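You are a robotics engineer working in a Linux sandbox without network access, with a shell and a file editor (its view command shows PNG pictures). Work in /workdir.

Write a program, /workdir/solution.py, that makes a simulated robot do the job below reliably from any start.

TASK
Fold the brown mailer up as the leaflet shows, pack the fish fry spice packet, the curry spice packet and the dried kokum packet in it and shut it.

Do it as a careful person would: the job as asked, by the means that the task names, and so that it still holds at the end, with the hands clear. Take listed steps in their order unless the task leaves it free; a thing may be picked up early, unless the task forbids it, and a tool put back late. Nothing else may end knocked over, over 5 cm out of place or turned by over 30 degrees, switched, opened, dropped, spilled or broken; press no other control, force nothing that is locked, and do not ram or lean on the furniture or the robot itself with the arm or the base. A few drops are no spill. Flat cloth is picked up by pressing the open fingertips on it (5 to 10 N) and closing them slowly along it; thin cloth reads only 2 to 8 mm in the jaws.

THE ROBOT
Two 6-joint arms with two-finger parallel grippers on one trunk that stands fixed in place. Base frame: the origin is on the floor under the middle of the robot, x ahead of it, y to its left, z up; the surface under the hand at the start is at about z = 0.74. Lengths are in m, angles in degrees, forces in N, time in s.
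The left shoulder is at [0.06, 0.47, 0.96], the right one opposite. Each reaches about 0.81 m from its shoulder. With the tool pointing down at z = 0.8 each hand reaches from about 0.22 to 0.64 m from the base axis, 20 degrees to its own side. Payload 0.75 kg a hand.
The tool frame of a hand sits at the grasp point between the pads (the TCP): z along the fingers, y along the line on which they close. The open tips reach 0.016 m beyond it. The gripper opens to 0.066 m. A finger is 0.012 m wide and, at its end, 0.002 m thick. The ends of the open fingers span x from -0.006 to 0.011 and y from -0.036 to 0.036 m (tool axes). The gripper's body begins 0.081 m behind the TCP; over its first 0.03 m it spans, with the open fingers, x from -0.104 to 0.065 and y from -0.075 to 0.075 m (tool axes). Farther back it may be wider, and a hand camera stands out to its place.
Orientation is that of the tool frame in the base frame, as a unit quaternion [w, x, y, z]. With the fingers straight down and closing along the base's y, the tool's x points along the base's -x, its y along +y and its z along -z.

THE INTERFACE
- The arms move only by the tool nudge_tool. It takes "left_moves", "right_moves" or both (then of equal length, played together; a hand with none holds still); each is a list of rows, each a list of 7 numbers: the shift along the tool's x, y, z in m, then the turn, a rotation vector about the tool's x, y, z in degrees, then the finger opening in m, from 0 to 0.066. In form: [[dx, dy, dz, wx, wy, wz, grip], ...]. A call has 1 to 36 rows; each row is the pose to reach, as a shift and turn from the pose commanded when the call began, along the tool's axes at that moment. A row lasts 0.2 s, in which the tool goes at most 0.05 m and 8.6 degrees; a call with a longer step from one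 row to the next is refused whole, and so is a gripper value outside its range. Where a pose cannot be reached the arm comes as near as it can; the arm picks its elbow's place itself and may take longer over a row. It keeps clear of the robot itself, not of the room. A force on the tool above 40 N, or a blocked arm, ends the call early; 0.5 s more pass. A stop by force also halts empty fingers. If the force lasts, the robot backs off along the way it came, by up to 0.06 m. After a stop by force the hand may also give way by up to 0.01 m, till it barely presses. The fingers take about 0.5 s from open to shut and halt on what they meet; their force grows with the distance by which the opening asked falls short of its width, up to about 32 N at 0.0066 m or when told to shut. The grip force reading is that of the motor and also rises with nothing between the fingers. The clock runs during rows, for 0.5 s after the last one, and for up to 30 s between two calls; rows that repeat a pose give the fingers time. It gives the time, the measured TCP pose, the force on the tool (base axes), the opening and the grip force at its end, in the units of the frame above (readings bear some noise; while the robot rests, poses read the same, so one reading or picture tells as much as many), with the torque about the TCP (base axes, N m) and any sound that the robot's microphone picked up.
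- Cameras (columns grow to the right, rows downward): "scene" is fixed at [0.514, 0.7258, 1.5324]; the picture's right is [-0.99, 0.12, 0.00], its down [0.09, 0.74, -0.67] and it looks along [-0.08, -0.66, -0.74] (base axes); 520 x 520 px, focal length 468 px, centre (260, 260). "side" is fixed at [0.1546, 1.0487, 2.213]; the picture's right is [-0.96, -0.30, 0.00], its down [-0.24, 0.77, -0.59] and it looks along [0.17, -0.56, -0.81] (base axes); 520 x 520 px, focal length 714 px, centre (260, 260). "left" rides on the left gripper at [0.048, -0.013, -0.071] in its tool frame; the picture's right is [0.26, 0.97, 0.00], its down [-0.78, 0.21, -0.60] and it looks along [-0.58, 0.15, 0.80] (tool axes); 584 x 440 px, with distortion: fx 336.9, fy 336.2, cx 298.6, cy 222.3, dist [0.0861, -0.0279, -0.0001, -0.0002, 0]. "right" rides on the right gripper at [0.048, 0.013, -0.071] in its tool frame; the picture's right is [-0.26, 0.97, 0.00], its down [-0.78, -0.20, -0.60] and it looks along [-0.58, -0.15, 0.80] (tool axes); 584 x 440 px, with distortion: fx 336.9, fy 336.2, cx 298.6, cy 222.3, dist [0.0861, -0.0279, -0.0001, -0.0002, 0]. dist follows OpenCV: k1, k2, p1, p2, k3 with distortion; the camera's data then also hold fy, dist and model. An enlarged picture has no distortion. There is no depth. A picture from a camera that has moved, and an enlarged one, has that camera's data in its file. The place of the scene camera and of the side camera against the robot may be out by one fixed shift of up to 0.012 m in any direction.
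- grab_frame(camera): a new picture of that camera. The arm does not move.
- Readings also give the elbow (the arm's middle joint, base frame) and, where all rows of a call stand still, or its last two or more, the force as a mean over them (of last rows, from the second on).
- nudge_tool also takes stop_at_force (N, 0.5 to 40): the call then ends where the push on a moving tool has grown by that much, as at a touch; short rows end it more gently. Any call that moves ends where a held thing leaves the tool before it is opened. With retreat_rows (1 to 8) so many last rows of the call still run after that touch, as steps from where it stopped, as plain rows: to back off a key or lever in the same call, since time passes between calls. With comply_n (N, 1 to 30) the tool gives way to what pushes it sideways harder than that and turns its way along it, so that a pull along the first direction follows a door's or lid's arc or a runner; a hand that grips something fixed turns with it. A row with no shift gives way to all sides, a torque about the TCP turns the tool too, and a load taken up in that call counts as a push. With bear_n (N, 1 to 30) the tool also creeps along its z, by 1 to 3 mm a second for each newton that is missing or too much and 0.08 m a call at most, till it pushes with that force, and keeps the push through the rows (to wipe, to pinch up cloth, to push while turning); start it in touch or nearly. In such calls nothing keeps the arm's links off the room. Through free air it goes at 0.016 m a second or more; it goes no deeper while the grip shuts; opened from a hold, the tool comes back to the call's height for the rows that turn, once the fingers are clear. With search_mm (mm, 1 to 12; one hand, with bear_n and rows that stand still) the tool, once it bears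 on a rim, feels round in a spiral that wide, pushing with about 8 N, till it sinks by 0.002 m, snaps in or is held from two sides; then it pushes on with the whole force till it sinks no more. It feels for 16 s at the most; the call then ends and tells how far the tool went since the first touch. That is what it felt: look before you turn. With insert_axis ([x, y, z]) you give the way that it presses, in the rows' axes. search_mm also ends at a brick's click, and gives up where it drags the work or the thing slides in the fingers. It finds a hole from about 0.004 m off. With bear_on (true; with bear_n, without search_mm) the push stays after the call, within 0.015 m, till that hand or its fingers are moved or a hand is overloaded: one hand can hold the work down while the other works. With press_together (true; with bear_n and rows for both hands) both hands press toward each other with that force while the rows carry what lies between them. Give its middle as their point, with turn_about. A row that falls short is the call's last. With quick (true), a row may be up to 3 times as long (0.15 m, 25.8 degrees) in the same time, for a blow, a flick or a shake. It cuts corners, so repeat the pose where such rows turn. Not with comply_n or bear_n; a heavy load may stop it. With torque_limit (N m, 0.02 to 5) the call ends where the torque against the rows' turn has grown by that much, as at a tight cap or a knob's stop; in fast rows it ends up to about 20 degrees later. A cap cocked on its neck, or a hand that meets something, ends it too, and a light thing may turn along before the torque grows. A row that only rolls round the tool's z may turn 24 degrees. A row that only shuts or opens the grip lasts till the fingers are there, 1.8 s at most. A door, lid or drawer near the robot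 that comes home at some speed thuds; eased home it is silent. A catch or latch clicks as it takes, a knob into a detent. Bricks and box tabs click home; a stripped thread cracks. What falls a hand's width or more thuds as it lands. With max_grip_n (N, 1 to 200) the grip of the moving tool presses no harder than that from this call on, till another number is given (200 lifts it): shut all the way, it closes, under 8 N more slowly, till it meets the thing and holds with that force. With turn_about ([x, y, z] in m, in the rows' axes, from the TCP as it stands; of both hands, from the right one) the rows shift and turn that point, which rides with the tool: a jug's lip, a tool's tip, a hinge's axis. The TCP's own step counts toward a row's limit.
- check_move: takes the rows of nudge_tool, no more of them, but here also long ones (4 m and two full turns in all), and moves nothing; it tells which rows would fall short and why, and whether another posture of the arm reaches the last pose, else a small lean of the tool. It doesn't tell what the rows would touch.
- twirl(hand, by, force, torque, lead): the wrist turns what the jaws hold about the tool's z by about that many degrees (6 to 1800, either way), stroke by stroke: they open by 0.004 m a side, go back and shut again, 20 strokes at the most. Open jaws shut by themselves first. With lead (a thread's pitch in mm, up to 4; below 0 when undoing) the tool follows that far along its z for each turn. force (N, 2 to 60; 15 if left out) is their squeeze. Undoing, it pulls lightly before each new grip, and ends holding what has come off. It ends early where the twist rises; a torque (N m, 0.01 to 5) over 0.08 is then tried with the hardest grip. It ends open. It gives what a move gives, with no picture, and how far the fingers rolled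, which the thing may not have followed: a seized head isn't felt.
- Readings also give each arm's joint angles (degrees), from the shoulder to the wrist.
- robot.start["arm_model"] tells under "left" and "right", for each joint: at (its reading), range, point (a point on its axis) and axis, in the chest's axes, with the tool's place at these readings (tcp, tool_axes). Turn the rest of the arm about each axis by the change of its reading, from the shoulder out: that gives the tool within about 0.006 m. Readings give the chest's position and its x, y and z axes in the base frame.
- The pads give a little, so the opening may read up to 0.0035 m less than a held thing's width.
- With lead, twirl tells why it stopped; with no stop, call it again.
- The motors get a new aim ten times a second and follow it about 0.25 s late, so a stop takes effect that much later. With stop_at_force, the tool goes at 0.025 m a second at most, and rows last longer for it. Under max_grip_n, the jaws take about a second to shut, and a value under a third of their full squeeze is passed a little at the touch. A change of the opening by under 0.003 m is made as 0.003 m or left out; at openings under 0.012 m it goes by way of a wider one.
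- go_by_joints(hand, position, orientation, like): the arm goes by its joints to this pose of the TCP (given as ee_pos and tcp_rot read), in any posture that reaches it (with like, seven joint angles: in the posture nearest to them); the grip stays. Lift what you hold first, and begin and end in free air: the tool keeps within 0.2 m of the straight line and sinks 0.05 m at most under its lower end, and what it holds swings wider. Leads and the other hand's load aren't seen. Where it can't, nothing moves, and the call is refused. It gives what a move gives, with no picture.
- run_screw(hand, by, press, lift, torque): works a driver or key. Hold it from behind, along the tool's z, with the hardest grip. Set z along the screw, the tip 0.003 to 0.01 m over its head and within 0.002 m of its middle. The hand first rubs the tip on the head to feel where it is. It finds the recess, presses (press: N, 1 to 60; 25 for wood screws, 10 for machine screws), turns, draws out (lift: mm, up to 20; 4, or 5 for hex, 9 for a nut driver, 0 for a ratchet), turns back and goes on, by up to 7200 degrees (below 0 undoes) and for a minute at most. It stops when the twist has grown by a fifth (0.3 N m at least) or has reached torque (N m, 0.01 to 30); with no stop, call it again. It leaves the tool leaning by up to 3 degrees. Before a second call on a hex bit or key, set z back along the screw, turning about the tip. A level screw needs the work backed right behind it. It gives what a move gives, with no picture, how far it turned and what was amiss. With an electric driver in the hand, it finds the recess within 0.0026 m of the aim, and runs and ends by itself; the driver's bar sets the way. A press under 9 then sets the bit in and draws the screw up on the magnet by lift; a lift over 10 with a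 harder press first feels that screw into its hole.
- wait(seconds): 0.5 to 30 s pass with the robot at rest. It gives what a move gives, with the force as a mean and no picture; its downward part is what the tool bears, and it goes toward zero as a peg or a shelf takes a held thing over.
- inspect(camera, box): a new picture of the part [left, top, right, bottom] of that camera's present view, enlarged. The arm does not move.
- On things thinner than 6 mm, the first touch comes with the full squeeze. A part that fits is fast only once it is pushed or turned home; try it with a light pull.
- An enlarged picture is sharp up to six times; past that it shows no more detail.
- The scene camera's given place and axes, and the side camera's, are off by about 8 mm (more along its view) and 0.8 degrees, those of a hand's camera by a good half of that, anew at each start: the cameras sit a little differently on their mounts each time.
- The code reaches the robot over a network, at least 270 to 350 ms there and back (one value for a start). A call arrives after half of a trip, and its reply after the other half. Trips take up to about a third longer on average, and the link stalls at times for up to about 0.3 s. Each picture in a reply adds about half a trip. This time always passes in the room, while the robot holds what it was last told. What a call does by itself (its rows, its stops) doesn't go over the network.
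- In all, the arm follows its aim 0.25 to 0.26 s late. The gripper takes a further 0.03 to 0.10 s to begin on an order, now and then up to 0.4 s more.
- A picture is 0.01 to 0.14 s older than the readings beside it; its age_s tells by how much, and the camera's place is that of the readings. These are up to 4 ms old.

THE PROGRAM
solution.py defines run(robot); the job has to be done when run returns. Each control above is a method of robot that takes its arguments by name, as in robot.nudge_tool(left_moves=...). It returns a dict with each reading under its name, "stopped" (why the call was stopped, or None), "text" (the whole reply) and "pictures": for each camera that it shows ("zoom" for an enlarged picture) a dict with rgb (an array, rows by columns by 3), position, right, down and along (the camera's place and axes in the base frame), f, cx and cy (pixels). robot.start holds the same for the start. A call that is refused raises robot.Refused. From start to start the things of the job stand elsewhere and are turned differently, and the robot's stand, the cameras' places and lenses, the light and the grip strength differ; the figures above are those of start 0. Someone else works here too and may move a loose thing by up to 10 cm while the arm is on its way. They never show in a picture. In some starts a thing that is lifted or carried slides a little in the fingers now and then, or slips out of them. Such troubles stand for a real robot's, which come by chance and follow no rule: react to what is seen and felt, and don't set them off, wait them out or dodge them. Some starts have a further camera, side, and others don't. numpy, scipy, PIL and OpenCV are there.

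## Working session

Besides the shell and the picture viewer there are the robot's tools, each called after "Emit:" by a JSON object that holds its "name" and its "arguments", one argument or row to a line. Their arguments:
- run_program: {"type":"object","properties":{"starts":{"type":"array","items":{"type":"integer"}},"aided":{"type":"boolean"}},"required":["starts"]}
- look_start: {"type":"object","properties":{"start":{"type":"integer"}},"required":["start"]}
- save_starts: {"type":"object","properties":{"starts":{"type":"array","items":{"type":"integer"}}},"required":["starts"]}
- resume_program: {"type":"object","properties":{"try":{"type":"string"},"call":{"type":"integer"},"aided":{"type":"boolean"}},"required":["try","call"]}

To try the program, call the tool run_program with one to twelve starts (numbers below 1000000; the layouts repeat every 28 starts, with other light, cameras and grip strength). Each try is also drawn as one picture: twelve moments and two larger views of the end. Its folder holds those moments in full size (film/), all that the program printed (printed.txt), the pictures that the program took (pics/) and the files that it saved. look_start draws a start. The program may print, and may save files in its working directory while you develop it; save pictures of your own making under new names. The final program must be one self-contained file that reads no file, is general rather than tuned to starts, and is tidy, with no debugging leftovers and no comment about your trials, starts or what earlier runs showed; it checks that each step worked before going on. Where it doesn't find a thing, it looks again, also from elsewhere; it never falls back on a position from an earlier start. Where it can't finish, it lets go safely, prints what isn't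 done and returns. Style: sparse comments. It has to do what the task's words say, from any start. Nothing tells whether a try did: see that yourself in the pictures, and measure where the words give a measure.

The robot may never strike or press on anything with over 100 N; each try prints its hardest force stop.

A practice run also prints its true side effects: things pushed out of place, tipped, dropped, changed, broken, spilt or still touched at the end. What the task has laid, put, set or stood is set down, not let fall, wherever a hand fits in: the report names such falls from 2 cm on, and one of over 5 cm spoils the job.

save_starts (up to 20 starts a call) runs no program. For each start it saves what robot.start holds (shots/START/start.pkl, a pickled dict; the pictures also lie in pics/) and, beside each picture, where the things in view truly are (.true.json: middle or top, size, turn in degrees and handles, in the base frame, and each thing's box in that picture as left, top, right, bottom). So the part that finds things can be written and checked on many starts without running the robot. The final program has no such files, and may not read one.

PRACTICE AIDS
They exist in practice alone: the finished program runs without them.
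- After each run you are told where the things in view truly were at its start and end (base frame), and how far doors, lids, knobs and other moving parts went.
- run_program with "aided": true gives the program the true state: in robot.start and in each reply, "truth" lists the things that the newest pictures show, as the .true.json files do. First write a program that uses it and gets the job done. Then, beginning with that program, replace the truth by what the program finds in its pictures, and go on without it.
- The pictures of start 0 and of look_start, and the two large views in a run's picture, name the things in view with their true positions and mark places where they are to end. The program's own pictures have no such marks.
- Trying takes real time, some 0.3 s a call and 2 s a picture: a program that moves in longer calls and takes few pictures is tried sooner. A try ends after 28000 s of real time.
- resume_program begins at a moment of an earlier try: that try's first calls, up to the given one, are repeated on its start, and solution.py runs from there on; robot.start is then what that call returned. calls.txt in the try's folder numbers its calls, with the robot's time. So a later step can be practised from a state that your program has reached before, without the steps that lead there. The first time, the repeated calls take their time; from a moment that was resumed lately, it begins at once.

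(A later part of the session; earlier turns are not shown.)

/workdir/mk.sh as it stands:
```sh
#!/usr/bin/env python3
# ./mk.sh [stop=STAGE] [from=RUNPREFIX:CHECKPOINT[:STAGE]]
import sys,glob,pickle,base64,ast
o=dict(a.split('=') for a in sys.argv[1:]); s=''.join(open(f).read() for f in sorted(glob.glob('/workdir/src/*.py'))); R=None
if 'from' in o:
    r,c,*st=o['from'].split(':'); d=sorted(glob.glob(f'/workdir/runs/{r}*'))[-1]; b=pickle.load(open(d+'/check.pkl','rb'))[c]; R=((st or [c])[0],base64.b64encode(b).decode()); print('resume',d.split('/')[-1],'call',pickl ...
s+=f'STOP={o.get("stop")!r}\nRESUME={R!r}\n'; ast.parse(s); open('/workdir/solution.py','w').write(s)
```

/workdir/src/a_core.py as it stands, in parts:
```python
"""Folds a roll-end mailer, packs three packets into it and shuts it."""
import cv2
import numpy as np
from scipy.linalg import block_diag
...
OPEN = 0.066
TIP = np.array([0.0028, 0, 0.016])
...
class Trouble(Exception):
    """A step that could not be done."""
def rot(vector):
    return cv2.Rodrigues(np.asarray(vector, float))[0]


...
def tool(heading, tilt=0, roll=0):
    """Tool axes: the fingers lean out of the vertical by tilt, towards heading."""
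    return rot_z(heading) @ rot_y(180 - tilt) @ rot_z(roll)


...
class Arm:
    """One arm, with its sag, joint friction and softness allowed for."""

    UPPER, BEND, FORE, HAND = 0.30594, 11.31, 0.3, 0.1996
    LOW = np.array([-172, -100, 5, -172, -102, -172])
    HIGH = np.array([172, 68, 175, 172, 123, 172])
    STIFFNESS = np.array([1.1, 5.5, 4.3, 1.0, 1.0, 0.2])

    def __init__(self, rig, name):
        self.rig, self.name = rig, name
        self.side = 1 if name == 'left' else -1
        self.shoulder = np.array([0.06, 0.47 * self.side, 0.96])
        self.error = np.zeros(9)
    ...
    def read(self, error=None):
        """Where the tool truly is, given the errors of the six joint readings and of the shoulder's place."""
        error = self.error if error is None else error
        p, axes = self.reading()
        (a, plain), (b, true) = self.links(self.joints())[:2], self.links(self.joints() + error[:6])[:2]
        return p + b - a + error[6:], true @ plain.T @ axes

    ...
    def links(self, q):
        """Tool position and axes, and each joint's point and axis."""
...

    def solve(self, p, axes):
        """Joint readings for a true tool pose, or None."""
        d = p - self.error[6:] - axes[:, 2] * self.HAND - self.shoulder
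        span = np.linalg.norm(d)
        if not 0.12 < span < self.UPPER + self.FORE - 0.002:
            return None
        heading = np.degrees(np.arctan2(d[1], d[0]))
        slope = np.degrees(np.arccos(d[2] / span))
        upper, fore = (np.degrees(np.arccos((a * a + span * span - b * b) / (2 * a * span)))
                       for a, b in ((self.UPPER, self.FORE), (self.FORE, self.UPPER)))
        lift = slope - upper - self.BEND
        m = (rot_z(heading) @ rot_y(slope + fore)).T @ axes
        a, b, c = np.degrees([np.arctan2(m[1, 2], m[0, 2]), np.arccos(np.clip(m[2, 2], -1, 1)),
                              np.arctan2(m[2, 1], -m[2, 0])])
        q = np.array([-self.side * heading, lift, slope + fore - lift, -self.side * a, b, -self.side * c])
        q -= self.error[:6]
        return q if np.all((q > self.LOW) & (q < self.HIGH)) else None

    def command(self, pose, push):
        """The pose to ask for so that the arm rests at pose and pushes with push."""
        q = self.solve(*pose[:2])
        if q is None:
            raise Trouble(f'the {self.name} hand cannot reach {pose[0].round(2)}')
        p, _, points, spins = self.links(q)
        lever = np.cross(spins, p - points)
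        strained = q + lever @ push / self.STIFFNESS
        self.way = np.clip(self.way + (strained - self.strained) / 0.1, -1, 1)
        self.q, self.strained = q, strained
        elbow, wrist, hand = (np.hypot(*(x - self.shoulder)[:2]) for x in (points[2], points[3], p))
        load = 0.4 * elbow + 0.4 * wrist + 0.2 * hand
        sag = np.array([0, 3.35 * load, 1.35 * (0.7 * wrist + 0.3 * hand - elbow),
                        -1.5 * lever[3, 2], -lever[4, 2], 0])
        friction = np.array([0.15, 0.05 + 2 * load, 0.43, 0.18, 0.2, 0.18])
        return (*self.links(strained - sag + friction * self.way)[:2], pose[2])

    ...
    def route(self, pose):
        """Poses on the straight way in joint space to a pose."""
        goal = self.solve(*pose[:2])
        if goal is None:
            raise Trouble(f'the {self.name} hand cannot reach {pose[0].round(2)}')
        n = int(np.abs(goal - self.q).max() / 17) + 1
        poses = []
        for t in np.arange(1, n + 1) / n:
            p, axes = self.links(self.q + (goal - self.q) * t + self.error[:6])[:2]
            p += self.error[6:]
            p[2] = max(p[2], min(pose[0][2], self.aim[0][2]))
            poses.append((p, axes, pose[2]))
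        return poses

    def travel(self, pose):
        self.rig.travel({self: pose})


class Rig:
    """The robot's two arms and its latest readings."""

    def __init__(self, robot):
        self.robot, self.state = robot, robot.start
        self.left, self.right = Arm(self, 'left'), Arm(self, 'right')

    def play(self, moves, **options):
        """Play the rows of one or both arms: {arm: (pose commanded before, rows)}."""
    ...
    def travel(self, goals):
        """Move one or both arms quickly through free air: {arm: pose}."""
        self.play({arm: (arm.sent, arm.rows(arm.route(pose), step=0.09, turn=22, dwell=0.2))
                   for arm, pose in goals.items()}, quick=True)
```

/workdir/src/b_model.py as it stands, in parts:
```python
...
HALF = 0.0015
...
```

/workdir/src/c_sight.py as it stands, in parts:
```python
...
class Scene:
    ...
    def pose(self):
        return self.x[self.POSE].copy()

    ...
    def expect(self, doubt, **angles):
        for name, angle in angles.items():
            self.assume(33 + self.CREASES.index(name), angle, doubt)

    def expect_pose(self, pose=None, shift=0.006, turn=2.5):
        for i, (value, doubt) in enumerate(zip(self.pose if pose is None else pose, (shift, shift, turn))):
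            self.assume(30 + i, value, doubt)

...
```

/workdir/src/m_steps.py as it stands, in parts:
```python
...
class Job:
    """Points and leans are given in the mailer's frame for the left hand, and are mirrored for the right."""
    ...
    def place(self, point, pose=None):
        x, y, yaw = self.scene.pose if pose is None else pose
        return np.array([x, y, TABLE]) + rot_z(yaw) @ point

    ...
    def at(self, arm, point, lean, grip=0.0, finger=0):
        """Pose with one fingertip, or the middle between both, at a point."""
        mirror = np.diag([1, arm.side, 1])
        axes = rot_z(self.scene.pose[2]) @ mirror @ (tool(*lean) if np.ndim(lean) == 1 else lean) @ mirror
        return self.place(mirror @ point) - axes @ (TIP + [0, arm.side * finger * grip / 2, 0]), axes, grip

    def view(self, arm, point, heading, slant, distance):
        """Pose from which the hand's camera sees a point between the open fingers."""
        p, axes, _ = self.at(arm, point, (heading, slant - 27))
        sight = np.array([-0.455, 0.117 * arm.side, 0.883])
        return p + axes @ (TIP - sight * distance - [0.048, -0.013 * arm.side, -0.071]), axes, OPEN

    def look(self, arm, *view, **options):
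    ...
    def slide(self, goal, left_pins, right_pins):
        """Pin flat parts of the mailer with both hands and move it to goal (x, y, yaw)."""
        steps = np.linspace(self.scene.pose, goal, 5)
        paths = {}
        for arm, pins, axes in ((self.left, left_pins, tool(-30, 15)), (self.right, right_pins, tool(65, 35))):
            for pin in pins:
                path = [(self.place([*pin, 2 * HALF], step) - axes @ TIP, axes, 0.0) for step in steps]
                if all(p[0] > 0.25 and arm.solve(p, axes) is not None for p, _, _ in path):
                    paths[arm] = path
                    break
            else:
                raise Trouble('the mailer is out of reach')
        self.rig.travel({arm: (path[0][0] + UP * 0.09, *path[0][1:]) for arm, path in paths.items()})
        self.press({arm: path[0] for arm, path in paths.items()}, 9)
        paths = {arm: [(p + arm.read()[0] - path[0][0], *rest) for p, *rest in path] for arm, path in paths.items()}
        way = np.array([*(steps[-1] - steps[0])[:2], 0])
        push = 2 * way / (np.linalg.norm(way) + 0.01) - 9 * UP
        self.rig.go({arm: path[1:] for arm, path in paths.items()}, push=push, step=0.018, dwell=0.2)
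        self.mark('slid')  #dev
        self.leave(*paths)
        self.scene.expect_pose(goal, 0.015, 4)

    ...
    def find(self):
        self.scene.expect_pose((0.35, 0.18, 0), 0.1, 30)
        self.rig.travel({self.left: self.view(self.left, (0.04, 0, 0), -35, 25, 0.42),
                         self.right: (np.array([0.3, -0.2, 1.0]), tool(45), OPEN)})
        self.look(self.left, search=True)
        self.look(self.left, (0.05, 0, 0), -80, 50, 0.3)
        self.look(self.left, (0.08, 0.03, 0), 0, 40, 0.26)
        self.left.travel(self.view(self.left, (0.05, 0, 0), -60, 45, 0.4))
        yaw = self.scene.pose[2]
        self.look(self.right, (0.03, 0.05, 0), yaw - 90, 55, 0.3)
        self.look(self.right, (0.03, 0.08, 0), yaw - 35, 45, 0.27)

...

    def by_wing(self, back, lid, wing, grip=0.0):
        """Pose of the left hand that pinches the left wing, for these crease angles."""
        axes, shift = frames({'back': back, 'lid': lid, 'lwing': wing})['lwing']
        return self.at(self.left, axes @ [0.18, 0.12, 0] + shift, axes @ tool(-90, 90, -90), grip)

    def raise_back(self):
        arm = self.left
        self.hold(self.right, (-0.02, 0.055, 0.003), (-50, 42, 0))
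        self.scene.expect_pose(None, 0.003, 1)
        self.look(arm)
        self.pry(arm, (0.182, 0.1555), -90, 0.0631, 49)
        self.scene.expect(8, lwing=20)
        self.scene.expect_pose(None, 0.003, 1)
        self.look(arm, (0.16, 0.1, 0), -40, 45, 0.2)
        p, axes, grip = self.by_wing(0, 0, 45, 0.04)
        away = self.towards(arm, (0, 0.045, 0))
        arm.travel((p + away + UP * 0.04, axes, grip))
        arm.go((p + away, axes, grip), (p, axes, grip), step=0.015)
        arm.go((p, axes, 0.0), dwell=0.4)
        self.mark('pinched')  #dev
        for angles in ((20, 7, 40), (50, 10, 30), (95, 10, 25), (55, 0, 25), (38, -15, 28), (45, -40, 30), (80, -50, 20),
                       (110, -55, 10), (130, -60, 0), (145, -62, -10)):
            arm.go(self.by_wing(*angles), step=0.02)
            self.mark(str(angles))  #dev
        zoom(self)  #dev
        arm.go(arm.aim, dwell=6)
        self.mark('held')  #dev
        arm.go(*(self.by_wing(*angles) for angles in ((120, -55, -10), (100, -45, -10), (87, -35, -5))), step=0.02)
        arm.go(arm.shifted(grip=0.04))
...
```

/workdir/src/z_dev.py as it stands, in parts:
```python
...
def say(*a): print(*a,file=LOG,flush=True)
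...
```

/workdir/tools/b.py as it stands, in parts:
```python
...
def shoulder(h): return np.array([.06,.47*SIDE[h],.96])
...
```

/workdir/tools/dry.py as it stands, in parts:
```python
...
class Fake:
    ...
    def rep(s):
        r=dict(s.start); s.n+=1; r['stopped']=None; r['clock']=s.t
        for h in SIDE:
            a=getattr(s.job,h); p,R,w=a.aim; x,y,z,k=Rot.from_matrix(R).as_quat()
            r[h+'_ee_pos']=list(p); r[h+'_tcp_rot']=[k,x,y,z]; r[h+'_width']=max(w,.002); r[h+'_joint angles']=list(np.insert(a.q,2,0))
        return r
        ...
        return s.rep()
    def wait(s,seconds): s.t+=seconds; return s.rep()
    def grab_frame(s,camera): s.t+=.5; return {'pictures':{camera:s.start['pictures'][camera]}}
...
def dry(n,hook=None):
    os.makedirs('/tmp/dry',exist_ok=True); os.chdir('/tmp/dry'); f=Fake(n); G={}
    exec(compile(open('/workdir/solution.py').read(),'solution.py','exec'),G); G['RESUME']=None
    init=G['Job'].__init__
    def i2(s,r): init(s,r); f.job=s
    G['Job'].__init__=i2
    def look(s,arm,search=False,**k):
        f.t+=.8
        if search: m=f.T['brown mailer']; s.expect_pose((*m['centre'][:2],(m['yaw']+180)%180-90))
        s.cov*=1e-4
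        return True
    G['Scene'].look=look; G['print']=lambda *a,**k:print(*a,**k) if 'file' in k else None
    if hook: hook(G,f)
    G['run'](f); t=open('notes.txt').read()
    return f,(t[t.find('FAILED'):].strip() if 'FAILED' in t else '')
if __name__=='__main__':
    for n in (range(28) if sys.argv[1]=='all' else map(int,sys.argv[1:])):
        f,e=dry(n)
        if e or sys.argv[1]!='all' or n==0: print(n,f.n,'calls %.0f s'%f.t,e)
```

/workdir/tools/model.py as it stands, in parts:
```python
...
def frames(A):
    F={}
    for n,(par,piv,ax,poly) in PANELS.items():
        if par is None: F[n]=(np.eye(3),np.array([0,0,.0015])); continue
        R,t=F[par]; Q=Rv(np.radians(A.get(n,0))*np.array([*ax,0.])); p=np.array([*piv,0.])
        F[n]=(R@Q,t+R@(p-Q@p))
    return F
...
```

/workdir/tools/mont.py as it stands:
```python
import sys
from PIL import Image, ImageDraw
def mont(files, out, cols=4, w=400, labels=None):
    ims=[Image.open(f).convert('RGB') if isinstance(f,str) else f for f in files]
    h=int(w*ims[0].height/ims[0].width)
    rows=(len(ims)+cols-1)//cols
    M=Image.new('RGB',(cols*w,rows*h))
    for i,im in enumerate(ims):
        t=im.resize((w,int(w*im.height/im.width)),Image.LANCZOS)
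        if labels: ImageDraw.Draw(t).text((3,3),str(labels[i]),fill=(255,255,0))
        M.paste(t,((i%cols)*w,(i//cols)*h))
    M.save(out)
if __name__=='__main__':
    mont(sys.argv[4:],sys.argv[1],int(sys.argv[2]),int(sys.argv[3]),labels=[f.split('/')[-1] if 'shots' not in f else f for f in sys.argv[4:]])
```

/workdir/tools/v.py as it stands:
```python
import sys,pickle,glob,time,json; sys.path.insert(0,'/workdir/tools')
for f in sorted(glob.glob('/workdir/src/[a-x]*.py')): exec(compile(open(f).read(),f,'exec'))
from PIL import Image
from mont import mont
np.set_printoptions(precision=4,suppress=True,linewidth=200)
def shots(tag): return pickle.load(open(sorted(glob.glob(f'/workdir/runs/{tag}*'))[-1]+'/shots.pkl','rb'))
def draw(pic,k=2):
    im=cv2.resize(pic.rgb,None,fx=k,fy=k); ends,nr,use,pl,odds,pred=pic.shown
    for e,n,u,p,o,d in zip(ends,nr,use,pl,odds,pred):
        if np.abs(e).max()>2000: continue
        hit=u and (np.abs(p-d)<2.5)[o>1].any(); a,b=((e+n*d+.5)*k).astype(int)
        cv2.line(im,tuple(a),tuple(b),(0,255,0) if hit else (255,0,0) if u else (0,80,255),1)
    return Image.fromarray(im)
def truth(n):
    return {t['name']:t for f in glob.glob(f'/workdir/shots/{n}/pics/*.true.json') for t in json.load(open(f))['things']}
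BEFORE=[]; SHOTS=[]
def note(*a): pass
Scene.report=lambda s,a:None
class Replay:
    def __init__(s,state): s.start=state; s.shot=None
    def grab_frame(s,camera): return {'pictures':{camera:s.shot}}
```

```bash
cd /workdir; cat > /tmp/t5.py <<'E'
exec(open('/workdir/tools/v.py').read())
d=pickle.load(open('/workdir/shots/0/start.pkl','rb')); j=Job(Replay(d)); j.scene.expect_pose((.33,.25,0)); Arm.LOW=Arm.LOW*0-999; Arm.HIGH=-Arm.LOW
for roll in(-90,90):
  for a in ((0,0,45),(20,7,40),(50,10,30),(95,10,25),(38,-15,28),(45,-40,30),(80,-50,20),(145,-62,-10),(87,-35,-5)):
    axes,shift=frames(dict(zip(('back','lid','lwing'),a)))['lwing']
    print(roll,a,*[j.left.solve(*j.at(j.left,axes@[.18,.12,0]+shift,axes@tool(-90+sw,90,roll))[:2]).round().astype(int) for sw in(0,-30)])
E
python3 /tmp/t5.py | sed 's/  */ /g'
```

```text
-90 (0, 0, 45) [ -6 44 93 53 62 -40] [ -2 65 54 37 100 -22]
-90 (20, 7, 40) [ -9 32 114 78 55 -83] [ -4 41 87 42 75 -49]
-90 (50, 10, 30) [ -16 30 130 95 73 -133] [ -9 21 117 61 61 -96]
-90 (95, 10, 25) [-25 42 143 89 96 162] [ -19 12 153 96 65 -179]
-90 (38, -15, 28) [-13 37 109 74 70 -79] [ -7 46 81 46 88 -54]
-90 (45, -40, 30) [-11 40 101 64 72 -55] [ -6 56 68 45 101 -36]
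-90 (80, -50, 20) [-16 33 118 76 78 -93] [ -9 37 96 49 87 -69]
-90 (145, -62, -10) [ -20 46 120 61 98 -161] [ -14 25 126 52 78 -146]
-90 (87, -35, -5) [ -17 48 106 72 102 -117] [ -11 41 95 52 97 -104]
90 (0, 0, 45) [ -6 43 95 53 61 139] [ -3 63 56 37 99 158]
90 (20, 7, 40) [ -9 32 116 78 55 96] [ -5 40 89 42 75 130]
90 (50, 10, 30) [-16 31 131 95 73 46] [ -9 21 118 61 61 83]
90 (95, 10, 25) [-25 43 142 89 96 -19] [-20 13 153 96 65 0]
90 (38, -15, 28) [-13 37 110 74 69 100] [ -7 45 83 46 88 125]
90 (45, -40, 30) [-11 39 102 64 72 125] [ -6 55 70 45 100 143]
90 (80, -50, 20) [-17 33 119 76 78 86] [-10 36 97 49 87 110]
90 (145, -62, -10) [-20 47 120 61 98 19] [-15 26 125 52 77 33]
90 (87, -35, -5) [-17 48 107 72 102 62] [-11 41 96 51 96 76]
```

```bash
cd /workdir; python3 - <<'E'
s=open('src/a_core.py').read()
s=s.replace('''    def solve(self, p, axes):
        """Joint readings for a true tool pose, or None."""''','''    def solve(self, p, axes, slack=0):
        """Joint readings for a true tool pose, or None; the last joint may stay short by slack."""''')
s=s.replace('''        q -= self.error[:6]
''','''        q -= self.error[:6]
        q[5] = np.clip(q[5], -170, 170) if abs(q[5]) < 170 + slack else q[5]
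''')
s=s.replace('''    def command(self, pose, push):
        """The pose to ask for so that the arm rests at pose and pushes with push."""
        q = self.solve(*pose[:2])
        if q is None:
            raise Trouble(f'the {self.name} hand cannot reach {pose[0].round(2)}')
''','''    def nearest(self, p, axes):
        """Joint readings for a pose, with the tool leaning a little about its tip where that is needed to reach."""
        tip = p + axes @ TIP
        spin = np.cross(axes[:, 2], tip - self.shoulder)
        for lean in np.arange(0, 12, 0.5):
            leaning = rot(spin * np.radians(lean) / np.linalg.norm(spin)) @ axes
            q = self.solve(tip - leaning @ TIP, leaning, 9)
            if q is not None:
                if lean or abs(q[5]) == 170: say('LEAN', self.name, lean, q[5].round(), tip.round(2))  #dev
                return q
        raise Trouble(f'the {self.name} hand cannot reach {p.round(2)}')

    def command(self, pose, push):
        """The pose to ask for so that the arm rests at pose and pushes with push."""
        q = self.nearest(*pose[:2])
''')
s=s.replace('''        goal = self.solve(*pose[:2])
        if goal is None:
            raise Trouble(f'the {self.name} hand cannot reach {pose[0].round(2)}')
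''','''        goal = self.nearest(*pose[:2])
''')
s=s.replace("self.UPPER + self.FORE - 0.002","self.UPPER + self.FORE - 0.006")
open('src/a_core.py','w').write(s)
s=open('src/m_steps.py').read()
s=s.replace('''        return p + axes @ (TIP - sight * distance - [0.048, -0.013 * arm.side, -0.071]), axes, OPEN
''','''        p = p + axes @ (TIP - sight * distance - [0.048, -0.013 * arm.side, -0.071])
        wrist = (p - axes[:, 2] * arm.HAND - arm.shoulder) * [1, 1, 0]
        span = np.linalg.norm(wrist)
        farthest = np.sqrt(0.58 ** 2 - (p[2] - axes[2, 2] * arm.HAND - arm.shoulder[2]) ** 2)
        return p - wrist * max(0, 1 - farthest / span), axes, OPEN
''')
s=s.replace("(-0.02, 0.055, 0.003), (-50, 42, 0)","(-0.02, 0.065, 0.003), (-58, 42, 0)")
s=s.replace("def by_wing(self, back, lid, wing, grip=0.0):","def by_wing(self, back, lid, wing, grip=0.0):").replace("axes @ tool(-90, 90, -90), grip)","axes @ tool(-90 - max(0, back + lid - 30) / 2, 90, -90), grip)")
s=s.replace("((20, 7, 40), (50, 10, 30), (95, 10, 25), (55, 0, 25), (38, -15, 28), (45, -40, 30), (80, -50, 20),","((20, 7, 40), (45, 10, 30), (70, 5, 20), (40, 0, 25), (14, -12, 36), (40, -38, 32), (80, -50, 20),")
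open('src/m_steps.py','w').write(s)
s=open('tools/dry.py').read()
s=s.replace("    return f,(t[t.find('FAILED'):].strip() if 'FAILED' in t else '')","    L=[l.strip() for l in open('log.txt') if l.startswith('LEAN')]\n    return f,(t[t.find('FAILED'):].strip() if 'FAILED' in t else '')+(f' {len(L)}x '+max(L,key=lambda l:float(l.split()[2])) if L else '')")
s=s.replace("        if e or sys.argv[1]!='all' or n==0: print(","        k=e[e.find(\"[('\"):][:60] if 'FAILED' in e else e[4:16]\n        if e and k not in K or sys.argv[1]!='all' or n==0: K.add(k); print(").replace("if __name__=='__main__':\n","if __name__=='__main__':\n    K=set()\n")
open('tools/dry.py','w').write(s)
E
./mk.sh; python3 tools/dry.py all
```

```text
0 41 calls 85 s 
18 6 calls 17 s FAILED Trouble('the mailer is out of reach') [('square_up', 725), ('slide', 679)]
```

```bash
cd /workdir; python3 - <<'E'
s=open('src/m_steps.py').read()
s=s.replace('''        for arm, pins, axes in ((self.left, left_pins, tool(-30, 15)), (self.right, right_pins, tool(65, 35))):
            for pin in pins:
                path = [(self.place([*pin, 2 * HALF], step) - axes @ TIP, axes, 0.0) for step in steps]
''','''        for arm, pins, tilt in ((self.left, left_pins, 15), (self.right, right_pins, 38)):
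            for pin in pins:
                tips = [self.place([*pin, 2 * HALF], step) for step in steps]
                axes = tool(np.degrees(np.arctan2(*(tips[2] - arm.shoulder)[1::-1])), tilt)
                path = [(tip - axes @ TIP, axes, 0.0) for tip in tips]
''')
open('src/m_steps.py','w').write(s)
E
./mk.sh; python3 tools/dry.py all
```

```text
0 41 calls 84 s 
12 6 calls 18 s FAILED Trouble('the mailer is out of reach') [('square_up', 727), ('slide', 681)]
```

Emit:
{"name": "run_program", "arguments": {
  "starts": [12,3],
  "aided": true
}}

```text
start 12: the program ran to its end; ended at 21 s after 13 calls; force stops 0; side effects: none; picture: runs/018_start12/film.png
truly, at the start (base frame, m): brown mailer middle [0.257, 0.034, 0.741], turned -101.0 degrees; fish fry spice packet middle [0.495, -0.31, 0.752], turned 81.0 degrees; brown mailer inside top [0.261, 0.033, 0.743], turned -101.0 degrees; curry spice packet middle [0.402, -0.29, 0.752], turned 74.0 degrees; dried kokum packet middle [0.309, -0.271, 0.752], turned 80.0 degrees; brown mailer back wall middle [0.344, 0.016, 0.741], turned to -0.0 degrees (shut 90.0, open 0.0); narrow parcel tray middle [0.402, -0.29, 0.745], turned 78.0 degrees; brown mailer front wall middle [0.171, 0.051, 0.741], turned to -0.0 degrees (shut 90.0, open 0.0); brown mailer right back ear middle [0.318, -0.104, 0.741], turned to 0.0 degrees (shut 90.0, open 0.0); brown mailer right outer wall middle [0.23, -0.104, 0.741], turned to -0.0 degrees (shut 90.0, open 0.0); brown mailer left back ear middle [0.366, 0.137, 0.741], turned to 0.0 degrees (shut 90.0, open 0.0); brown mailer lid middle [0.428, -0.001, 0.741], turned to -0.0 degrees (shut 90.0, open 0.0); brown mailer left outer wall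 middle [0.285, 0.171, 0.741], turned to -0.0 degrees (shut 90.0, open 0.0); brown mailer right front ear middle [0.148, -0.07, 0.741], turned to -0.0 degrees (shut 90.0, open 0.0); brown mailer right wall top middle [0.222, -0.143, 0.741], turned to 0.0 degrees (shut 90.0, open 0.0); brown mailer left front ear middle [0.197, 0.171, 0.741], turned to -0.0 degrees (shut 90.0, open 0.0)
truly, at the end (base frame, m): brown mailer middle [0.257, 0.034, 0.741], turned -101.0 degrees; fish fry spice packet middle [0.495, -0.31, 0.752], turned 81.0 degrees; brown mailer inside top [0.261, 0.033, 0.743], turned -101.0 degrees; curry spice packet middle [0.402, -0.29, 0.752], turned 74.0 degrees; dried kokum packet middle [0.309, -0.271, 0.752], turned 80.0 degrees; brown mailer lid middle [0.428, -0.001, 0.741], turned to -0.0 degrees (shut 90.0, open 0.0); brown mailer right back ear middle [0.318, -0.104, 0.741], turned to 0.0 degrees (shut 90.0, open 0.0); brown mailer left lid wing middle [0.451, 0.116, 0.741], turned to 0.0 degrees (shut 90.0, open 0.0); brown mailer tuck flap middle [0.509, -0.017, 0.741], turned to -0.0 degrees (shut 90.0, open 0.0); brown mailer right lid wing middle [0.404, -0.117, 0.741], turned to 0.0 degrees (shut 90.0, open 0.0); brown mailer back wall middle [0.344, 0.016, 0.741], turned to -0.0 degrees (shut 90.0, open 0.0); brown mailer right outer wall middle [0.23, -0.104, 0.741], turned to -0.0 degrees (shut 90.0, open 0.0); brown mailer left back ear middle [0.366, 0.137, 0.741], turned to 0.0 degrees (shut 90.0, open 0.0); brown mailer right wall top middle [0.222, -0.143, 0.741], turned to 0.0 degrees (shut 90.0, open 0.0); brown mailer right inner wall middle [0.214, -0.181, 0.741], turned to 0.0 degrees (shut 90.0, open 0.0); brown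 mailer right front ear middle [0.148, -0.07, 0.741], turned to -0.0 degrees (shut 90.0, open 0.0)
truly, parts that move: brown mailer back wall turns from 90 (shut) to 0 (open) degrees: -0 at the start, -0 to -0 on the way, -0 at the end; brown mailer front wall turns from 90 (shut) to 0 (open) degrees: -0 at the start, -0 to -0 on the way, -0 at the end; brown mailer right back ear turns from 90 (shut) to 0 (open) degrees: 0 at the start, 0 to 0 on the way, 0 at the end; brown mailer right outer wall turns from 90 (shut) to 0 (open) degrees: -0 at the start, -0 to -0 on the way, -0 at the end; brown mailer left back ear turns from 90 (shut) to 0 (open) degrees: 0 at the start, 0 to 0 on the way, 0 at the end; brown mailer lid turns from 90 (shut) to 0 (open) degrees: -0 at the start, -0 to -0 on the way, -0 at the end; brown mailer left outer wall turns from 90 (shut) to 0 (open) degrees: -0 at the start, -0 to -0 on the way, -0 at the end; brown mailer right front ear turns from 90 (shut) to 0 (open) degrees: -0 at the start, -0 to -0 on the way, -0 at the end
FAILED Trouble('a move was cut short')

start 3: the program ran to its end; ended at 92 s after 54 calls; force stops 0; side effects: none; picture: runs/018_start3/film.png
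truly, at the start (base frame, m): brown mailer middle [0.4, 0.159, 0.741], turned -69.0 degrees; fish fry spice packet middle [0.419, -0.285, 0.752], turned -94.0 degrees; brown mailer inside top [0.404, 0.16, 0.743], turned -69.0 degrees; curry spice packet middle [0.513, -0.296, 0.752], turned -101.0 degrees; dried kokum packet middle [0.607, -0.308, 0.752], turned -95.0 degrees; brown mailer front wall middle [0.318, 0.127, 0.741], turned to -0.0 degrees (shut 90.0, open 0.0); brown mailer right front ear middle [0.364, 0.013, 0.741], turned to -0.0 degrees (shut 90.0, open 0.0); brown mailer right outer wall middle [0.451, 0.028, 0.741], turned to -0.0 degrees (shut 90.0, open 0.0); brown mailer left front ear middle [0.275, 0.242, 0.741], turned to -0.0 degrees (shut 90.0, open 0.0); brown mailer back wall middle [0.482, 0.191, 0.741], turned to -0.0 degrees (shut 90.0, open 0.0); brown mailer right wall top middle [0.465, -0.009, 0.741], turned to 0.0 degrees (shut 90.0, open 0.0); brown mailer left outer wall middle [0.349, 0.289, 0.741], turned to -0.0 degrees (shut 90.0, open 0.0); brown mailer right back ear middle [0.525, 0.076, 0.741], turned to 0.0 degrees (shut 90.0, open 0.0); brown mailer right inner wall middle [0.479, -0.045, 0.741], turned to 0.0 degrees (shut 90.0, open 0.0); brown mailer left wall top middle [0.335, 0.326, 0.741], turned to 0.0 degrees (shut 90.0, open 0.0); brown mailer left back ear middle [0.436, 0.305, 0.741], turned to 0.0 degrees (shut 90.0, open 0.0)
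truly, at the end (base frame, m): brown mailer middle [0.37, 0.189, 0.742], turned -75.0 degrees; fish fry spice packet middle [0.419, -0.285, 0.752], turned -94.0 degrees; brown mailer inside top [0.374, 0.19, 0.743], turned -75.0 degrees; curry spice packet middle [0.513, -0.296, 0.752], turned -101.0 degrees; dried kokum packet middle [0.607, -0.308, 0.752], turned -95.0 degrees; brown mailer right outer wall middle [0.407, 0.054, 0.742], turned to 0.0 degrees (shut 90.0, open 0.0); brown mailer right front ear middle [0.319, 0.048, 0.742], turned to 0.0 degrees (shut 90.0, open 0.0); brown mailer front wall middle [0.285, 0.166, 0.742], turned to 0.1 degrees (shut 90.0, open 0.0); brown mailer right wall top middle [0.417, 0.015, 0.742], turned to -0.2 degrees (shut 90.0, open 0.0); brown mailer right back ear middle [0.486, 0.093, 0.742], turned to 0.0 degrees (shut 90.0, open 0.0); brown mailer back wall middle [0.455, 0.212, 0.742], turned to -0.0 degrees (shut 90.0, open 0.0); brown mailer left wall top middle [0.323, 0.362, 0.742], turned to 0.0 degrees (shut 90.0, open 0.0); brown mailer left outer wall middle [0.333, 0.324, 0.742], turned to 0.0 degrees (shut 90.0, open 0.0); brown mailer left front ear middle [0.254, 0.285, 0.742], turned to 0.0 degrees (shut 90.0, open 0.0); brown mailer right inner wall middle [0.427, -0.022, 0.742], turned to 0.2 degrees (shut 90.0, open 0.0); brown mailer left inner wall middle [0.313, 0.4, 0.742], turned to 0.0 degrees (shut 90.0, open 0.0)
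truly, parts that move: brown mailer front wall turns from 90 (shut) to 0 (open) degrees: -0 at the start, -0 to 0.1 on the way, 0.1 at the end; brown mailer right front ear turns from 90 (shut) to 0 (open) degrees: -0 at the start, -0 to -0 on the way, 0 at the end; brown mailer right outer wall turns from 90 (shut) to 0 (open) degrees: -0 at the start, -0 to -0 on the way, 0 at the end; brown mailer left front ear turns from 90 (shut) to 0 (open) degrees: -0 at the start, -0 to -0 on the way, 0 at the end; brown mailer back wall turns from 90 (shut) to 0 (open) degrees: -0 at the start, -0 to -0 on the way, -0 at the end; brown mailer right wall top turns from 90 (shut) to 0 (open) degrees: 0 at the start, -0.2 to 0 on the way, -0.2 at the end; brown mailer left outer wall turns from 90 (shut) to 0 (open) degrees: -0 at the start, -0 to -0 on the way, 0 at the end; brown mailer right back ear turns from 90 (shut) to 0 (open) degrees: 0 at the start, 0 to 0 on the way, 0 at the end
```

```bash
cd /workdir; ./nt 018 2
```

```text
== 018_start12
0 0s >> find
fingers 46
2 look l 128 16 5 .2
4 look l 125 13 0 -.4
6 look l 120 15 -1 -.2
fingers 28
9 look r 141 13 -0 -.4
11 look r 115 13 -0 -.4
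11 16s >> square_up
FAILED Trouble('a move was cut short') [('square_up', 727), ('slide', 683), ('press', 652), ('go', 214), ('play', 210)]
== 018_start3
0 0s >> find
fingers 45
2 look l 234 -10 -11 -.2
4 look l 128 -9 -11 -.8
6 look l 102 -8 -11 -.4
fingers 48
9 look r 164 1 -3 .9
11 look r 148 1 -1 .7
11 16s >> square_up
16 slid | 372 194 0 16/0 
19 look l 90 1 2 -.1
19 30s >> raise_back
24 look l 137 2 2 -.1
29 pried | 371 191 -1 15/0 
32 look l 50 2 2 .5 lwing=25(0)?
35 pinched | 371 191 -1 15/0 
36 (20, 7, 40) | 371 191 -1 15/0 
37 (45, 10, 30) | 371 191 -1 15/0 
38 (70, 5, 20) | 371 190 -1 15/0 
39 (40, 0, 25) | 371 190 -1 15/0 
40 (14, -12, 36) | 371 190 -1 15/0 
41 (40, -38, 32) | 371 190 -1 15/0 
42 (80, -50, 20) | 371 190 -1 15/0 
43 (110, -55, 10) | 371 190 -1 15/0 
44 (130, -60, 0) | 371 190 -1 15/0 
45 (145, -62, -10) | 371 190 -1 15/0 
47 held | 371 190 -1 15/0 
53 look l 47 1 2 .2 back=87(-0) lid=-40
54 90s >> end
```

```bash
cd /workdir; tail -4 runs/018_start12/log.txt | cut -c1-250; ./lg 18 018_start3 | head -24; python3 - <<'E'
import pickle
C=pickle.load(open('runs/018_start12/log.pkl','rb')); print({k:v for k,v in C[-1].items() if 'reach' in k})
E
```

```text
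12 20s r [ 331 -106  855] [3 1 8] F [0 0 0] w0.0  | 257 34 -1 -11/0 
13 21s l [452  48 837] [ 2 -1 68] F [ 0 -1  1] w0.0  | 257 34 -1 -11/0 
13 21s r [ 333 -107  850] [ 5  0 83] F [0 0 1] w0.0  | 257 34 -1 -11/0 
## FAILED Trouble('a move was cut short') [('square_up', 727), ('slide', 683), ('press', 652), ('go', 214), ('play', 210)]
12 19s r [481 -50 857] [5 -2 9] F [4 4 -1] w0.0 | 400 159 -1 21/0 
13 20s l [549 266 777] [5 -3 8] F [1 0 1] w0.0 | 400 159 -1 21/0 
13 20s r [480 -48 779] [4 0 12] F [-3 -2 2] w0.0 | 400 159 -1 21/0 
14 22s l [542 268 761] [-2 -1 1] F [-1 1 6] w0.0 | 400 159 0 21/0 
14 22s r [475 -51 761] [-1 -3 4] F [-1 -2 9] w0.0 | 400 159 0 21/0 
15 23s l [541 269 761] [-3 -1 0] F [2 -2 1] w0.0 | 399 159 0 21/0 
15 23s r [474 -51 762] [-2 -3 0] F [1 3 0] w0.0 | 399 159 0 21/0 
16 26s l [514 304 761] [-2 4 0] F [3 0 -1] w0.0 | 372 194 0 16/0 
16 26s r [332 29 762] [-6 3 0] F [-2 -4 3] w0.0 | 372 194 0 16/0 
## 16 slid | 372 194 0 16/0 
17 28s l [515 299 869] [1 -4 8] F [0 0 -2] w0.0 | 372 194 0 16/0 
17 28s r [336 32 874] [4 3 12] F [0 0 -2] w0.0 | 372 194 0 16/0 
18 30s l [341 364 904] [-2 -2 0] F [3 -1 0] w66.1 | 372 194 0 16/0 
## 19 look l 90 1 2 -.1
## 19 30s >> raise_back
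20 33s r [373 123 860] [4 3 13] F [-3 -4 0] w0.0 | 372 194 0 16/0 
21 34s r [373 122 779] [4 2 12] F [-2 -4 2] w0.0 | 372 194 0 16/0 
22 36s r [369 118 761] [0 -2 5] F [0 0 22] w0.0 | 372 194 -1 16/0 
23 37s r [368 116 762] [-1 -4 0] F [2 6 7] w0.0 | 371 192 0 16/0 
## 24 look l 137 2 2 -.1
25 40s l [512 370 839] [-1 -3 7] F [-4 0 0] w66.1 | 371 192 -1 16/0 
26 41s l [515 369 779] [1 -4 7] F [0 0 2] w66.1 | 371 192 -1 16/0 
27 42s l [510 369 762] [-4 -4 1] F [-3 1 1] w66.1 | 371 192 -1 16/0 
28 44s l [514 326 771] [-2 -39 8] F [-1 1 1] w66.1 | 371 191 -1 15/0 
{'right hand out of reach, approached as far as the arm can': "row 1 (row 1: the arm can't take that pose from this posture; short by 0.017 m and 3.0 degrees)"}
```

```bash
cd /workdir; python3 - <<'E'
s=open('src/a_core.py').read()
s=s.replace('''        self.rig.travel({self: pose})
''','''        self.rig.travel({self: pose})

    def jump(self, pose):
        """Go by joints, after which the commanded pose is known exactly."""
        p, axes, _ = self.command(pose, np.zeros(3))
        x, y, z, w = map(float, Rotation.from_matrix(axes).as_quat())
        self.rig.state = self.rig.robot.go_by_joints(
            hand=self.name, position=p.tolist(), orientation=[w, x, y, z], like=np.insert(self.q, 2, 0).tolist())
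        self.sent, self.aim, self.push = (p, axes, self.aim[2]), (*pose[:2], self.aim[2]), np.zeros(3)
        self.rig.log([self])  #dev
''')
s=s.replace("LOW = np.array([-172, -100, 5, -172, -102, -172])","LOW = np.array([-172, -100, 5, -172, 8, -172])")
open('src/a_core.py','w').write(s)
s=open('src/m_steps.py').read()
a=s.index("        for arm, pins, tilt in ((self.left"); b=s.index("            else:\n                raise Trouble('the mailer is out")
s=s[:a]+'''        for arm, pins in ((self.left, left_pins), (self.right, right_pins)):
            for pin, tilt in itertools.product(pins, (10, 20, 30, 38)):
                tips = [self.place([*pin, 2 * HALF], step) for step in steps]
                axes = tool(np.degrees(np.arctan2(*(tips[2] - arm.shoulder)[1::-1])), tilt)
                path = [(tip - axes @ TIP, axes, 0.0) for tip in tips]
                if all(p[0] > 0.25 and arm.solve(p + axes[:, 2] * [0.03, 0.03, 0], axes) is not None for p, _, _ in path):
                    paths[arm] = path
                    break
'''+s[b:]
s=s.replace('''        self.rig.travel({self.left: self.view(self.left, (0.04, 0, 0), -35, 25, 0.42),
                         self.right: (np.array([0.3, -0.2, 1.0]), tool(45), OPEN)})
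''','''        self.right.jump((np.array([0.3, -0.2, 1.0]), tool(45), OPEN))
        self.left.jump(self.view(self.left, (0.04, 0, 0), -35, 25, 0.42))
''')
s=s.replace("        self.scene.expect(8, lwing=20)\n","        self.scene.expect(12, lwing=15)\n")
open('src/m_steps.py','w').write(s)
s=open('src/a_core.py').read()
s=s.replace('import cv2\n','import itertools\n\nimport cv2\n'); open('src/a_core.py','w').write(s)
s=open('tools/dry.py').read()
s=s.replace("    def wait(s","    def go_by_joints(s,hand,**k):\n        s.t+=2; a=getattr(s.job,hand); a.aim=(*a.links(a.q)[:2],a.aim[2]); return s.rep()\n    def wait(s")
open('tools/dry.py','w').write(s)
E
./mk.sh; python3 tools/dry.py all
```

```text
0 42 calls 87 s 
12 7 calls 20 s FAILED Trouble('the mailer is out of reach') [('square_up', 738), ('slide', 692)]
```

```bash
cd /workdir; python3 - <<'E'
s=open('src/a_core.py').read()
s=s.replace('import itertools\n\n','')
s=s.replace('''    def command(self, pose, push):''','''    def pointing(self, tip):
        """An easy pose with the shut fingers' tip at a point."""
        out = (tip - self.shoulder)[:2]
        axes = tool(np.degrees(np.arctan2(out[1], out[0])), np.interp(np.linalg.norm(out), (0.45, 0.72), (8, 40)))
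        return tip - axes @ TIP, axes, 0.0

    def command(self, pose, push):''')
open('src/a_core.py','w').write(s)
s=open('src/m_steps.py').read()
a=s.index("            for pin, tilt in itertools"); b=s.index("                    paths[arm] = path")
s=s[:a]+'''            for pin in pins:
                path = [arm.pointing(self.place([*pin, 2 * HALF], step)) for step in steps]
                if all(p[0] > 0.25 and arm.solve(p, axes) is not None for p, axes, _ in path):
'''+s[b:]
open('src/m_steps.py','w').write(s)
E
./mk.sh; python3 tools/dry.py all
```

```text
0 42 calls 87 s 
```

Emit:
{"name": "run_program", "arguments": {
  "starts": [12,3],
  "aided": true
}}

```text
start 12: the program ran to its end; ended at 25 s after 16 calls; force stops 1, the hardest at 40 N; side effects: spice mailer right back ear is still touched; picture: runs/019_start12/film.png
truly, at the start (base frame, m): brown mailer middle [0.257, 0.034, 0.741], turned -101.0 degrees; fish fry spice packet middle [0.495, -0.31, 0.752], turned 81.0 degrees; brown mailer inside top [0.261, 0.033, 0.743], turned -101.0 degrees; curry spice packet middle [0.402, -0.29, 0.752], turned 74.0 degrees; dried kokum packet middle [0.309, -0.271, 0.752], turned 80.0 degrees; brown mailer back wall middle [0.344, 0.016, 0.741], turned to -0.0 degrees (shut 90.0, open 0.0); narrow parcel tray middle [0.402, -0.29, 0.745], turned 78.0 degrees; brown mailer front wall middle [0.171, 0.051, 0.741], turned to -0.0 degrees (shut 90.0, open 0.0); brown mailer right back ear middle [0.318, -0.104, 0.741], turned to 0.0 degrees (shut 90.0, open 0.0); brown mailer right outer wall middle [0.23, -0.104, 0.741], turned to -0.0 degrees (shut 90.0, open 0.0); brown mailer left back ear middle [0.366, 0.137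, 0.741], turned to 0.0 degrees (shut 90.0, open 0.0); brown mailer lid middle [0.428, -0.001, 0.741], turned to -0.0 degrees (shut 90.0, open 0.0); brown mailer left outer wall middle [0.285, 0.171, 0.741], turned to -0.0 degrees (shut 90.0, open 0.0); brown mailer right front ear middle [0.148, -0.07, 0.741], turned to -0.0 degrees (shut 90.0, open 0.0); brown mailer right wall top middle [0.222, -0.143, 0.741], turned to 0.0 degrees (shut 90.0, open 0.0); brown mailer left front ear middle [0.197, 0.171, 0.741], turned to -0.0 degrees (shut 90.0, open 0.0)
truly, at the end (base frame, m): brown mailer middle [0.266, 0.068, 0.742], turned -99.0 degrees; fish fry spice packet middle [0.496, -0.31, 0.752], turned 81.0 degrees; brown mailer inside top [0.27, 0.068, 0.743], turned -99.0 degrees; curry spice packet middle [0.403, -0.29, 0.752], turned 74.0 degrees; dried kokum packet middle [0.31, -0.27, 0.752], turned 80.0 degrees; brown mailer right back ear middle [0.332, -0.067, 0.741], turned to -0.0 degrees (shut 90.0, open 0.0); brown mailer lid middle [0.438, 0.041, 0.742], turned to 0.0 degrees (shut 90.0, open 0.0); brown mailer left lid wing middle [0.456, 0.158, 0.742], turned to 0.2 degrees (shut 90.0, open 0.0); brown mailer right lid wing middle [0.419, -0.077, 0.742], turned to 0.2 degrees (shut 90.0, open 0.0); brown mailer right outer wall middle [0.244, -0.07, 0.742], turned to 0.0 degrees (shut 90.0, open 0.0); brown mailer back wall middle [0.353, 0.054, 0.741], turned to 0.0 degrees (shut 90.0, open 0.0); brown mailer tuck flap middle [0.52, 0.027, 0.742], turned to 0.2 degrees (shut 90.0, open 0.0); brown mailer right wall top middle [0.238, -0.109, 0.742], turned to 0.1 degrees (shut 90.0, open 0.0); brown mailer left back ear middle [0.371, 0.176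, 0.742], turned to 0.3 degrees (shut 90.0, open 0.0); brown mailer right inner wall middle [0.231, -0.148, 0.742], turned to 0.1 degrees (shut 90.0, open 0.0); brown mailer right front ear middle [0.161, -0.039, 0.742], turned to 0.0 degrees (shut 90.0, open 0.0)
truly, parts that move: brown mailer back wall turns from 90 (shut) to 0 (open) degrees: -0 at the start, -0 to -0 on the way, 0 at the end; brown mailer front wall turns from 90 (shut) to 0 (open) degrees: -0 at the start, -0 to -0 on the way, -0 at the end; brown mailer right back ear turns from 90 (shut) to 0 (open) degrees: 0 at the start, -0.1 to 0 on the way, -0 at the end; brown mailer right outer wall turns from 90 (shut) to 0 (open) degrees: -0 at the start, -0 to -0 on the way, 0 at the end; brown mailer left back ear turns from 90 (shut) to 0 (open) degrees: 0 at the start, 0 to 0.3 on the way, 0.3 at the end; brown mailer lid turns from 90 (shut) to 0 (open) degrees: -0 at the start, -0 to -0 on the way, 0 at the end; brown mailer left outer wall turns from 90 (shut) to 0 (open) degrees: -0 at the start, -0 to -0 on the way, -0 at the end; brown mailer right front ear turns from 90 (shut) to 0 (open) degrees: -0 at the start, -0 to -0 on the way, 0 at the end
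FAILED Trouble('a move was cut short')

start 3: the program ran to its end; ended at 92 s after 55 calls; force stops 0; side effects: none; picture: runs/019_start3/film.png
truly, at the start (base frame, m): brown mailer middle [0.4, 0.159, 0.741], turned -69.0 degrees; fish fry spice packet middle [0.419, -0.285, 0.752], turned -94.0 degrees; brown mailer inside top [0.404, 0.16, 0.743], turned -69.0 degrees; curry spice packet middle [0.513, -0.296, 0.752], turned -101.0 degrees; dried kokum packet middle [0.607, -0.308, 0.752], turned -95.0 degrees; brown mailer front wall middle [0.318, 0.127, 0.741], turned to -0.0 degrees (shut 90.0, open 0.0); brown mailer right front ear middle [0.364, 0.013, 0.741], turned to -0.0 degrees (shut 90.0, open 0.0); brown mailer right outer wall middle [0.451, 0.028, 0.741], turned to -0.0 degrees (shut 90.0, open 0.0); brown mailer left front ear middle [0.275, 0.242, 0.741], turned to -0.0 degrees (shut 90.0, open 0.0); brown mailer back wall middle [0.482, 0.191, 0.741], turned to -0.0 degrees (shut 90.0, open 0.0); brown mailer right wall top middle [0.465, -0.009, 0.741], turned to 0.0 degrees (shut 90.0, open 0.0); brown mailer left outer wall middle [0.349, 0.289, 0.741], turned to -0.0 degrees (shut 90.0, open 0.0); brown mailer right back ear middle [0.525, 0.076, 0.741], turned to 0.0 degrees (shut 90.0, open 0.0); brown mailer right inner wall middle [0.479, -0.045, 0.741], turned to 0.0 degrees (shut 90.0, open 0.0); brown mailer left wall top middle [0.335, 0.326, 0.741], turned to 0.0 degrees (shut 90.0, open 0.0); brown mailer left back ear middle [0.436, 0.305, 0.741], turned to 0.0 degrees (shut 90.0, open 0.0)
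truly, at the end (base frame, m): brown mailer middle [0.361, 0.192, 0.742], turned -78.0 degrees; fish fry spice packet middle [0.419, -0.285, 0.752], turned -94.0 degrees; brown mailer inside top [0.364, 0.193, 0.743], turned -78.0 degrees; curry spice packet middle [0.513, -0.296, 0.752], turned -101.0 degrees; dried kokum packet middle [0.607, -0.308, 0.752], turned -95.0 degrees; brown mailer right outer wall middle [0.39, 0.055, 0.742], turned to 0.0 degrees (shut 90.0, open 0.0); brown mailer right front ear middle [0.302, 0.054, 0.742], turned to 0.1 degrees (shut 90.0, open 0.0); brown mailer front wall middle [0.275, 0.174, 0.742], turned to 0.3 degrees (shut 90.0, open 0.0); brown mailer right wall top middle [0.398, 0.016, 0.742], turned to -0.1 degrees (shut 90.0, open 0.0); brown mailer right back ear middle [0.471, 0.09, 0.742], turned to 0.1 degrees (shut 90.0, open 0.0); brown mailer back wall middle [0.447, 0.211, 0.742], turned to -0.0 degrees (shut 90.0, open 0.0); brown mailer left wall top middle [0.323, 0.368, 0.742], turned to -0.0 degrees (shut 90.0, open 0.0); brown mailer left front ear middle [0.25, 0.294, 0.742], turned to 0.2 degrees (shut 90.0, open 0.0); brown mailer left outer wall middle [0.331, 0.329, 0.742], turned to 0.0 degrees (shut 90.0, open 0.0); brown mailer right inner wall middle [0.406, -0.022, 0.742], turned to 0.1 degrees (shut 90.0, open 0.0); brown mailer left inner wall middle [0.315, 0.406, 0.742], turned to -0.0 degrees (shut 90.0, open 0.0)
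truly, parts that move: brown mailer front wall turns from 90 (shut) to 0 (open) degrees: -0 at the start, -0 to 0.3 on the way, 0.3 at the end; brown mailer right front ear turns from 90 (shut) to 0 (open) degrees: -0 at the start, -0 to 0.1 on the way, 0.1 at the end; brown mailer right outer wall turns from 90 (shut) to 0 (open) degrees: -0 at the start, -0.1 to 0.3 on the way, 0 at the end; brown mailer left front ear turns from 90 (shut) to 0 (open) degrees: -0 at the start, -0 to 0.2 on the way, 0.2 at the end; brown mailer back wall turns from 90 (shut) to 0 (open) degrees: -0 at the start, -0.1 to -0 on the way, -0 at the end; brown mailer right wall top turns from 90 (shut) to 0 (open) degrees: 0 at the start, -0.1 to 0 on the way, -0.1 at the end; brown mailer left outer wall turns from 90 (shut) to 0 (open) degrees: -0 at the start, -0 to 0.2 on the way, 0 at the end; brown mailer right back ear turns from 90 (shut) to 0 (open) degrees: 0 at the start, 0 to 0.1 on the way, 0.1 at the end
```

```bash
cd /workdir; ./nt 019 2 | grep -v fingers
```

```text
== 019_start12
0 0s >> find
3 look l 119 9 0 .4
5 look l 112 12 -2 -.5
7 look l 113 15 -2 -.4
10 look r 135 13 -1 -.5
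12 look r 116 13 -1 -.6
12 18s >> square_up
FAILED Trouble('a move was cut short') [('square_up', 740), ('slide', 700), ('go', 229), ('play', 225)]
== 019_start3
0 0s >> find
3 look l 234 -10 -10 -.3
5 look l 142 -9 -10 -.9
7 look l 97 -9 -9 -.6
10 look r 167 1 -2 .8
12 look r 147 1 -1 .7
12 18s >> square_up
17 slid | 362 204 0 15/0 
20 look l 81 1 3 .6
20 32s >> raise_back
25 look l 124 2 3 .8
30 pried | 363 197 -1 12/0 
33 look l 39 1 3 .7 lwing=3(-0)
36 pinched | 363 197 -1 12/0 
37 (20, 7, 40) | 363 197 -1 12/0 
38 (45, 10, 30) | 363 197 -1 12/0 
39 (70, 5, 20) | 363 197 -1 12/0 
40 (40, 0, 25) | 363 196 -1 12/0 
41 (14, -12, 36) | 363 196 -1 12/0 
42 (40, -38, 32) | 363 196 -1 12/0 
43 (80, -50, 20) | 363 196 -1 12/0 
44 (110, -55, 10) | 363 196 -1 12/0 
45 (130, -60, 0) | 363 196 -1 12/0 
46 (145, -62, -10) | 363 196 -1 12/0 
48 held | 363 196 -1 12/0 
54 look l 50 0 5 .5 back=88(-0) lid=-32
55 91s >> end
```

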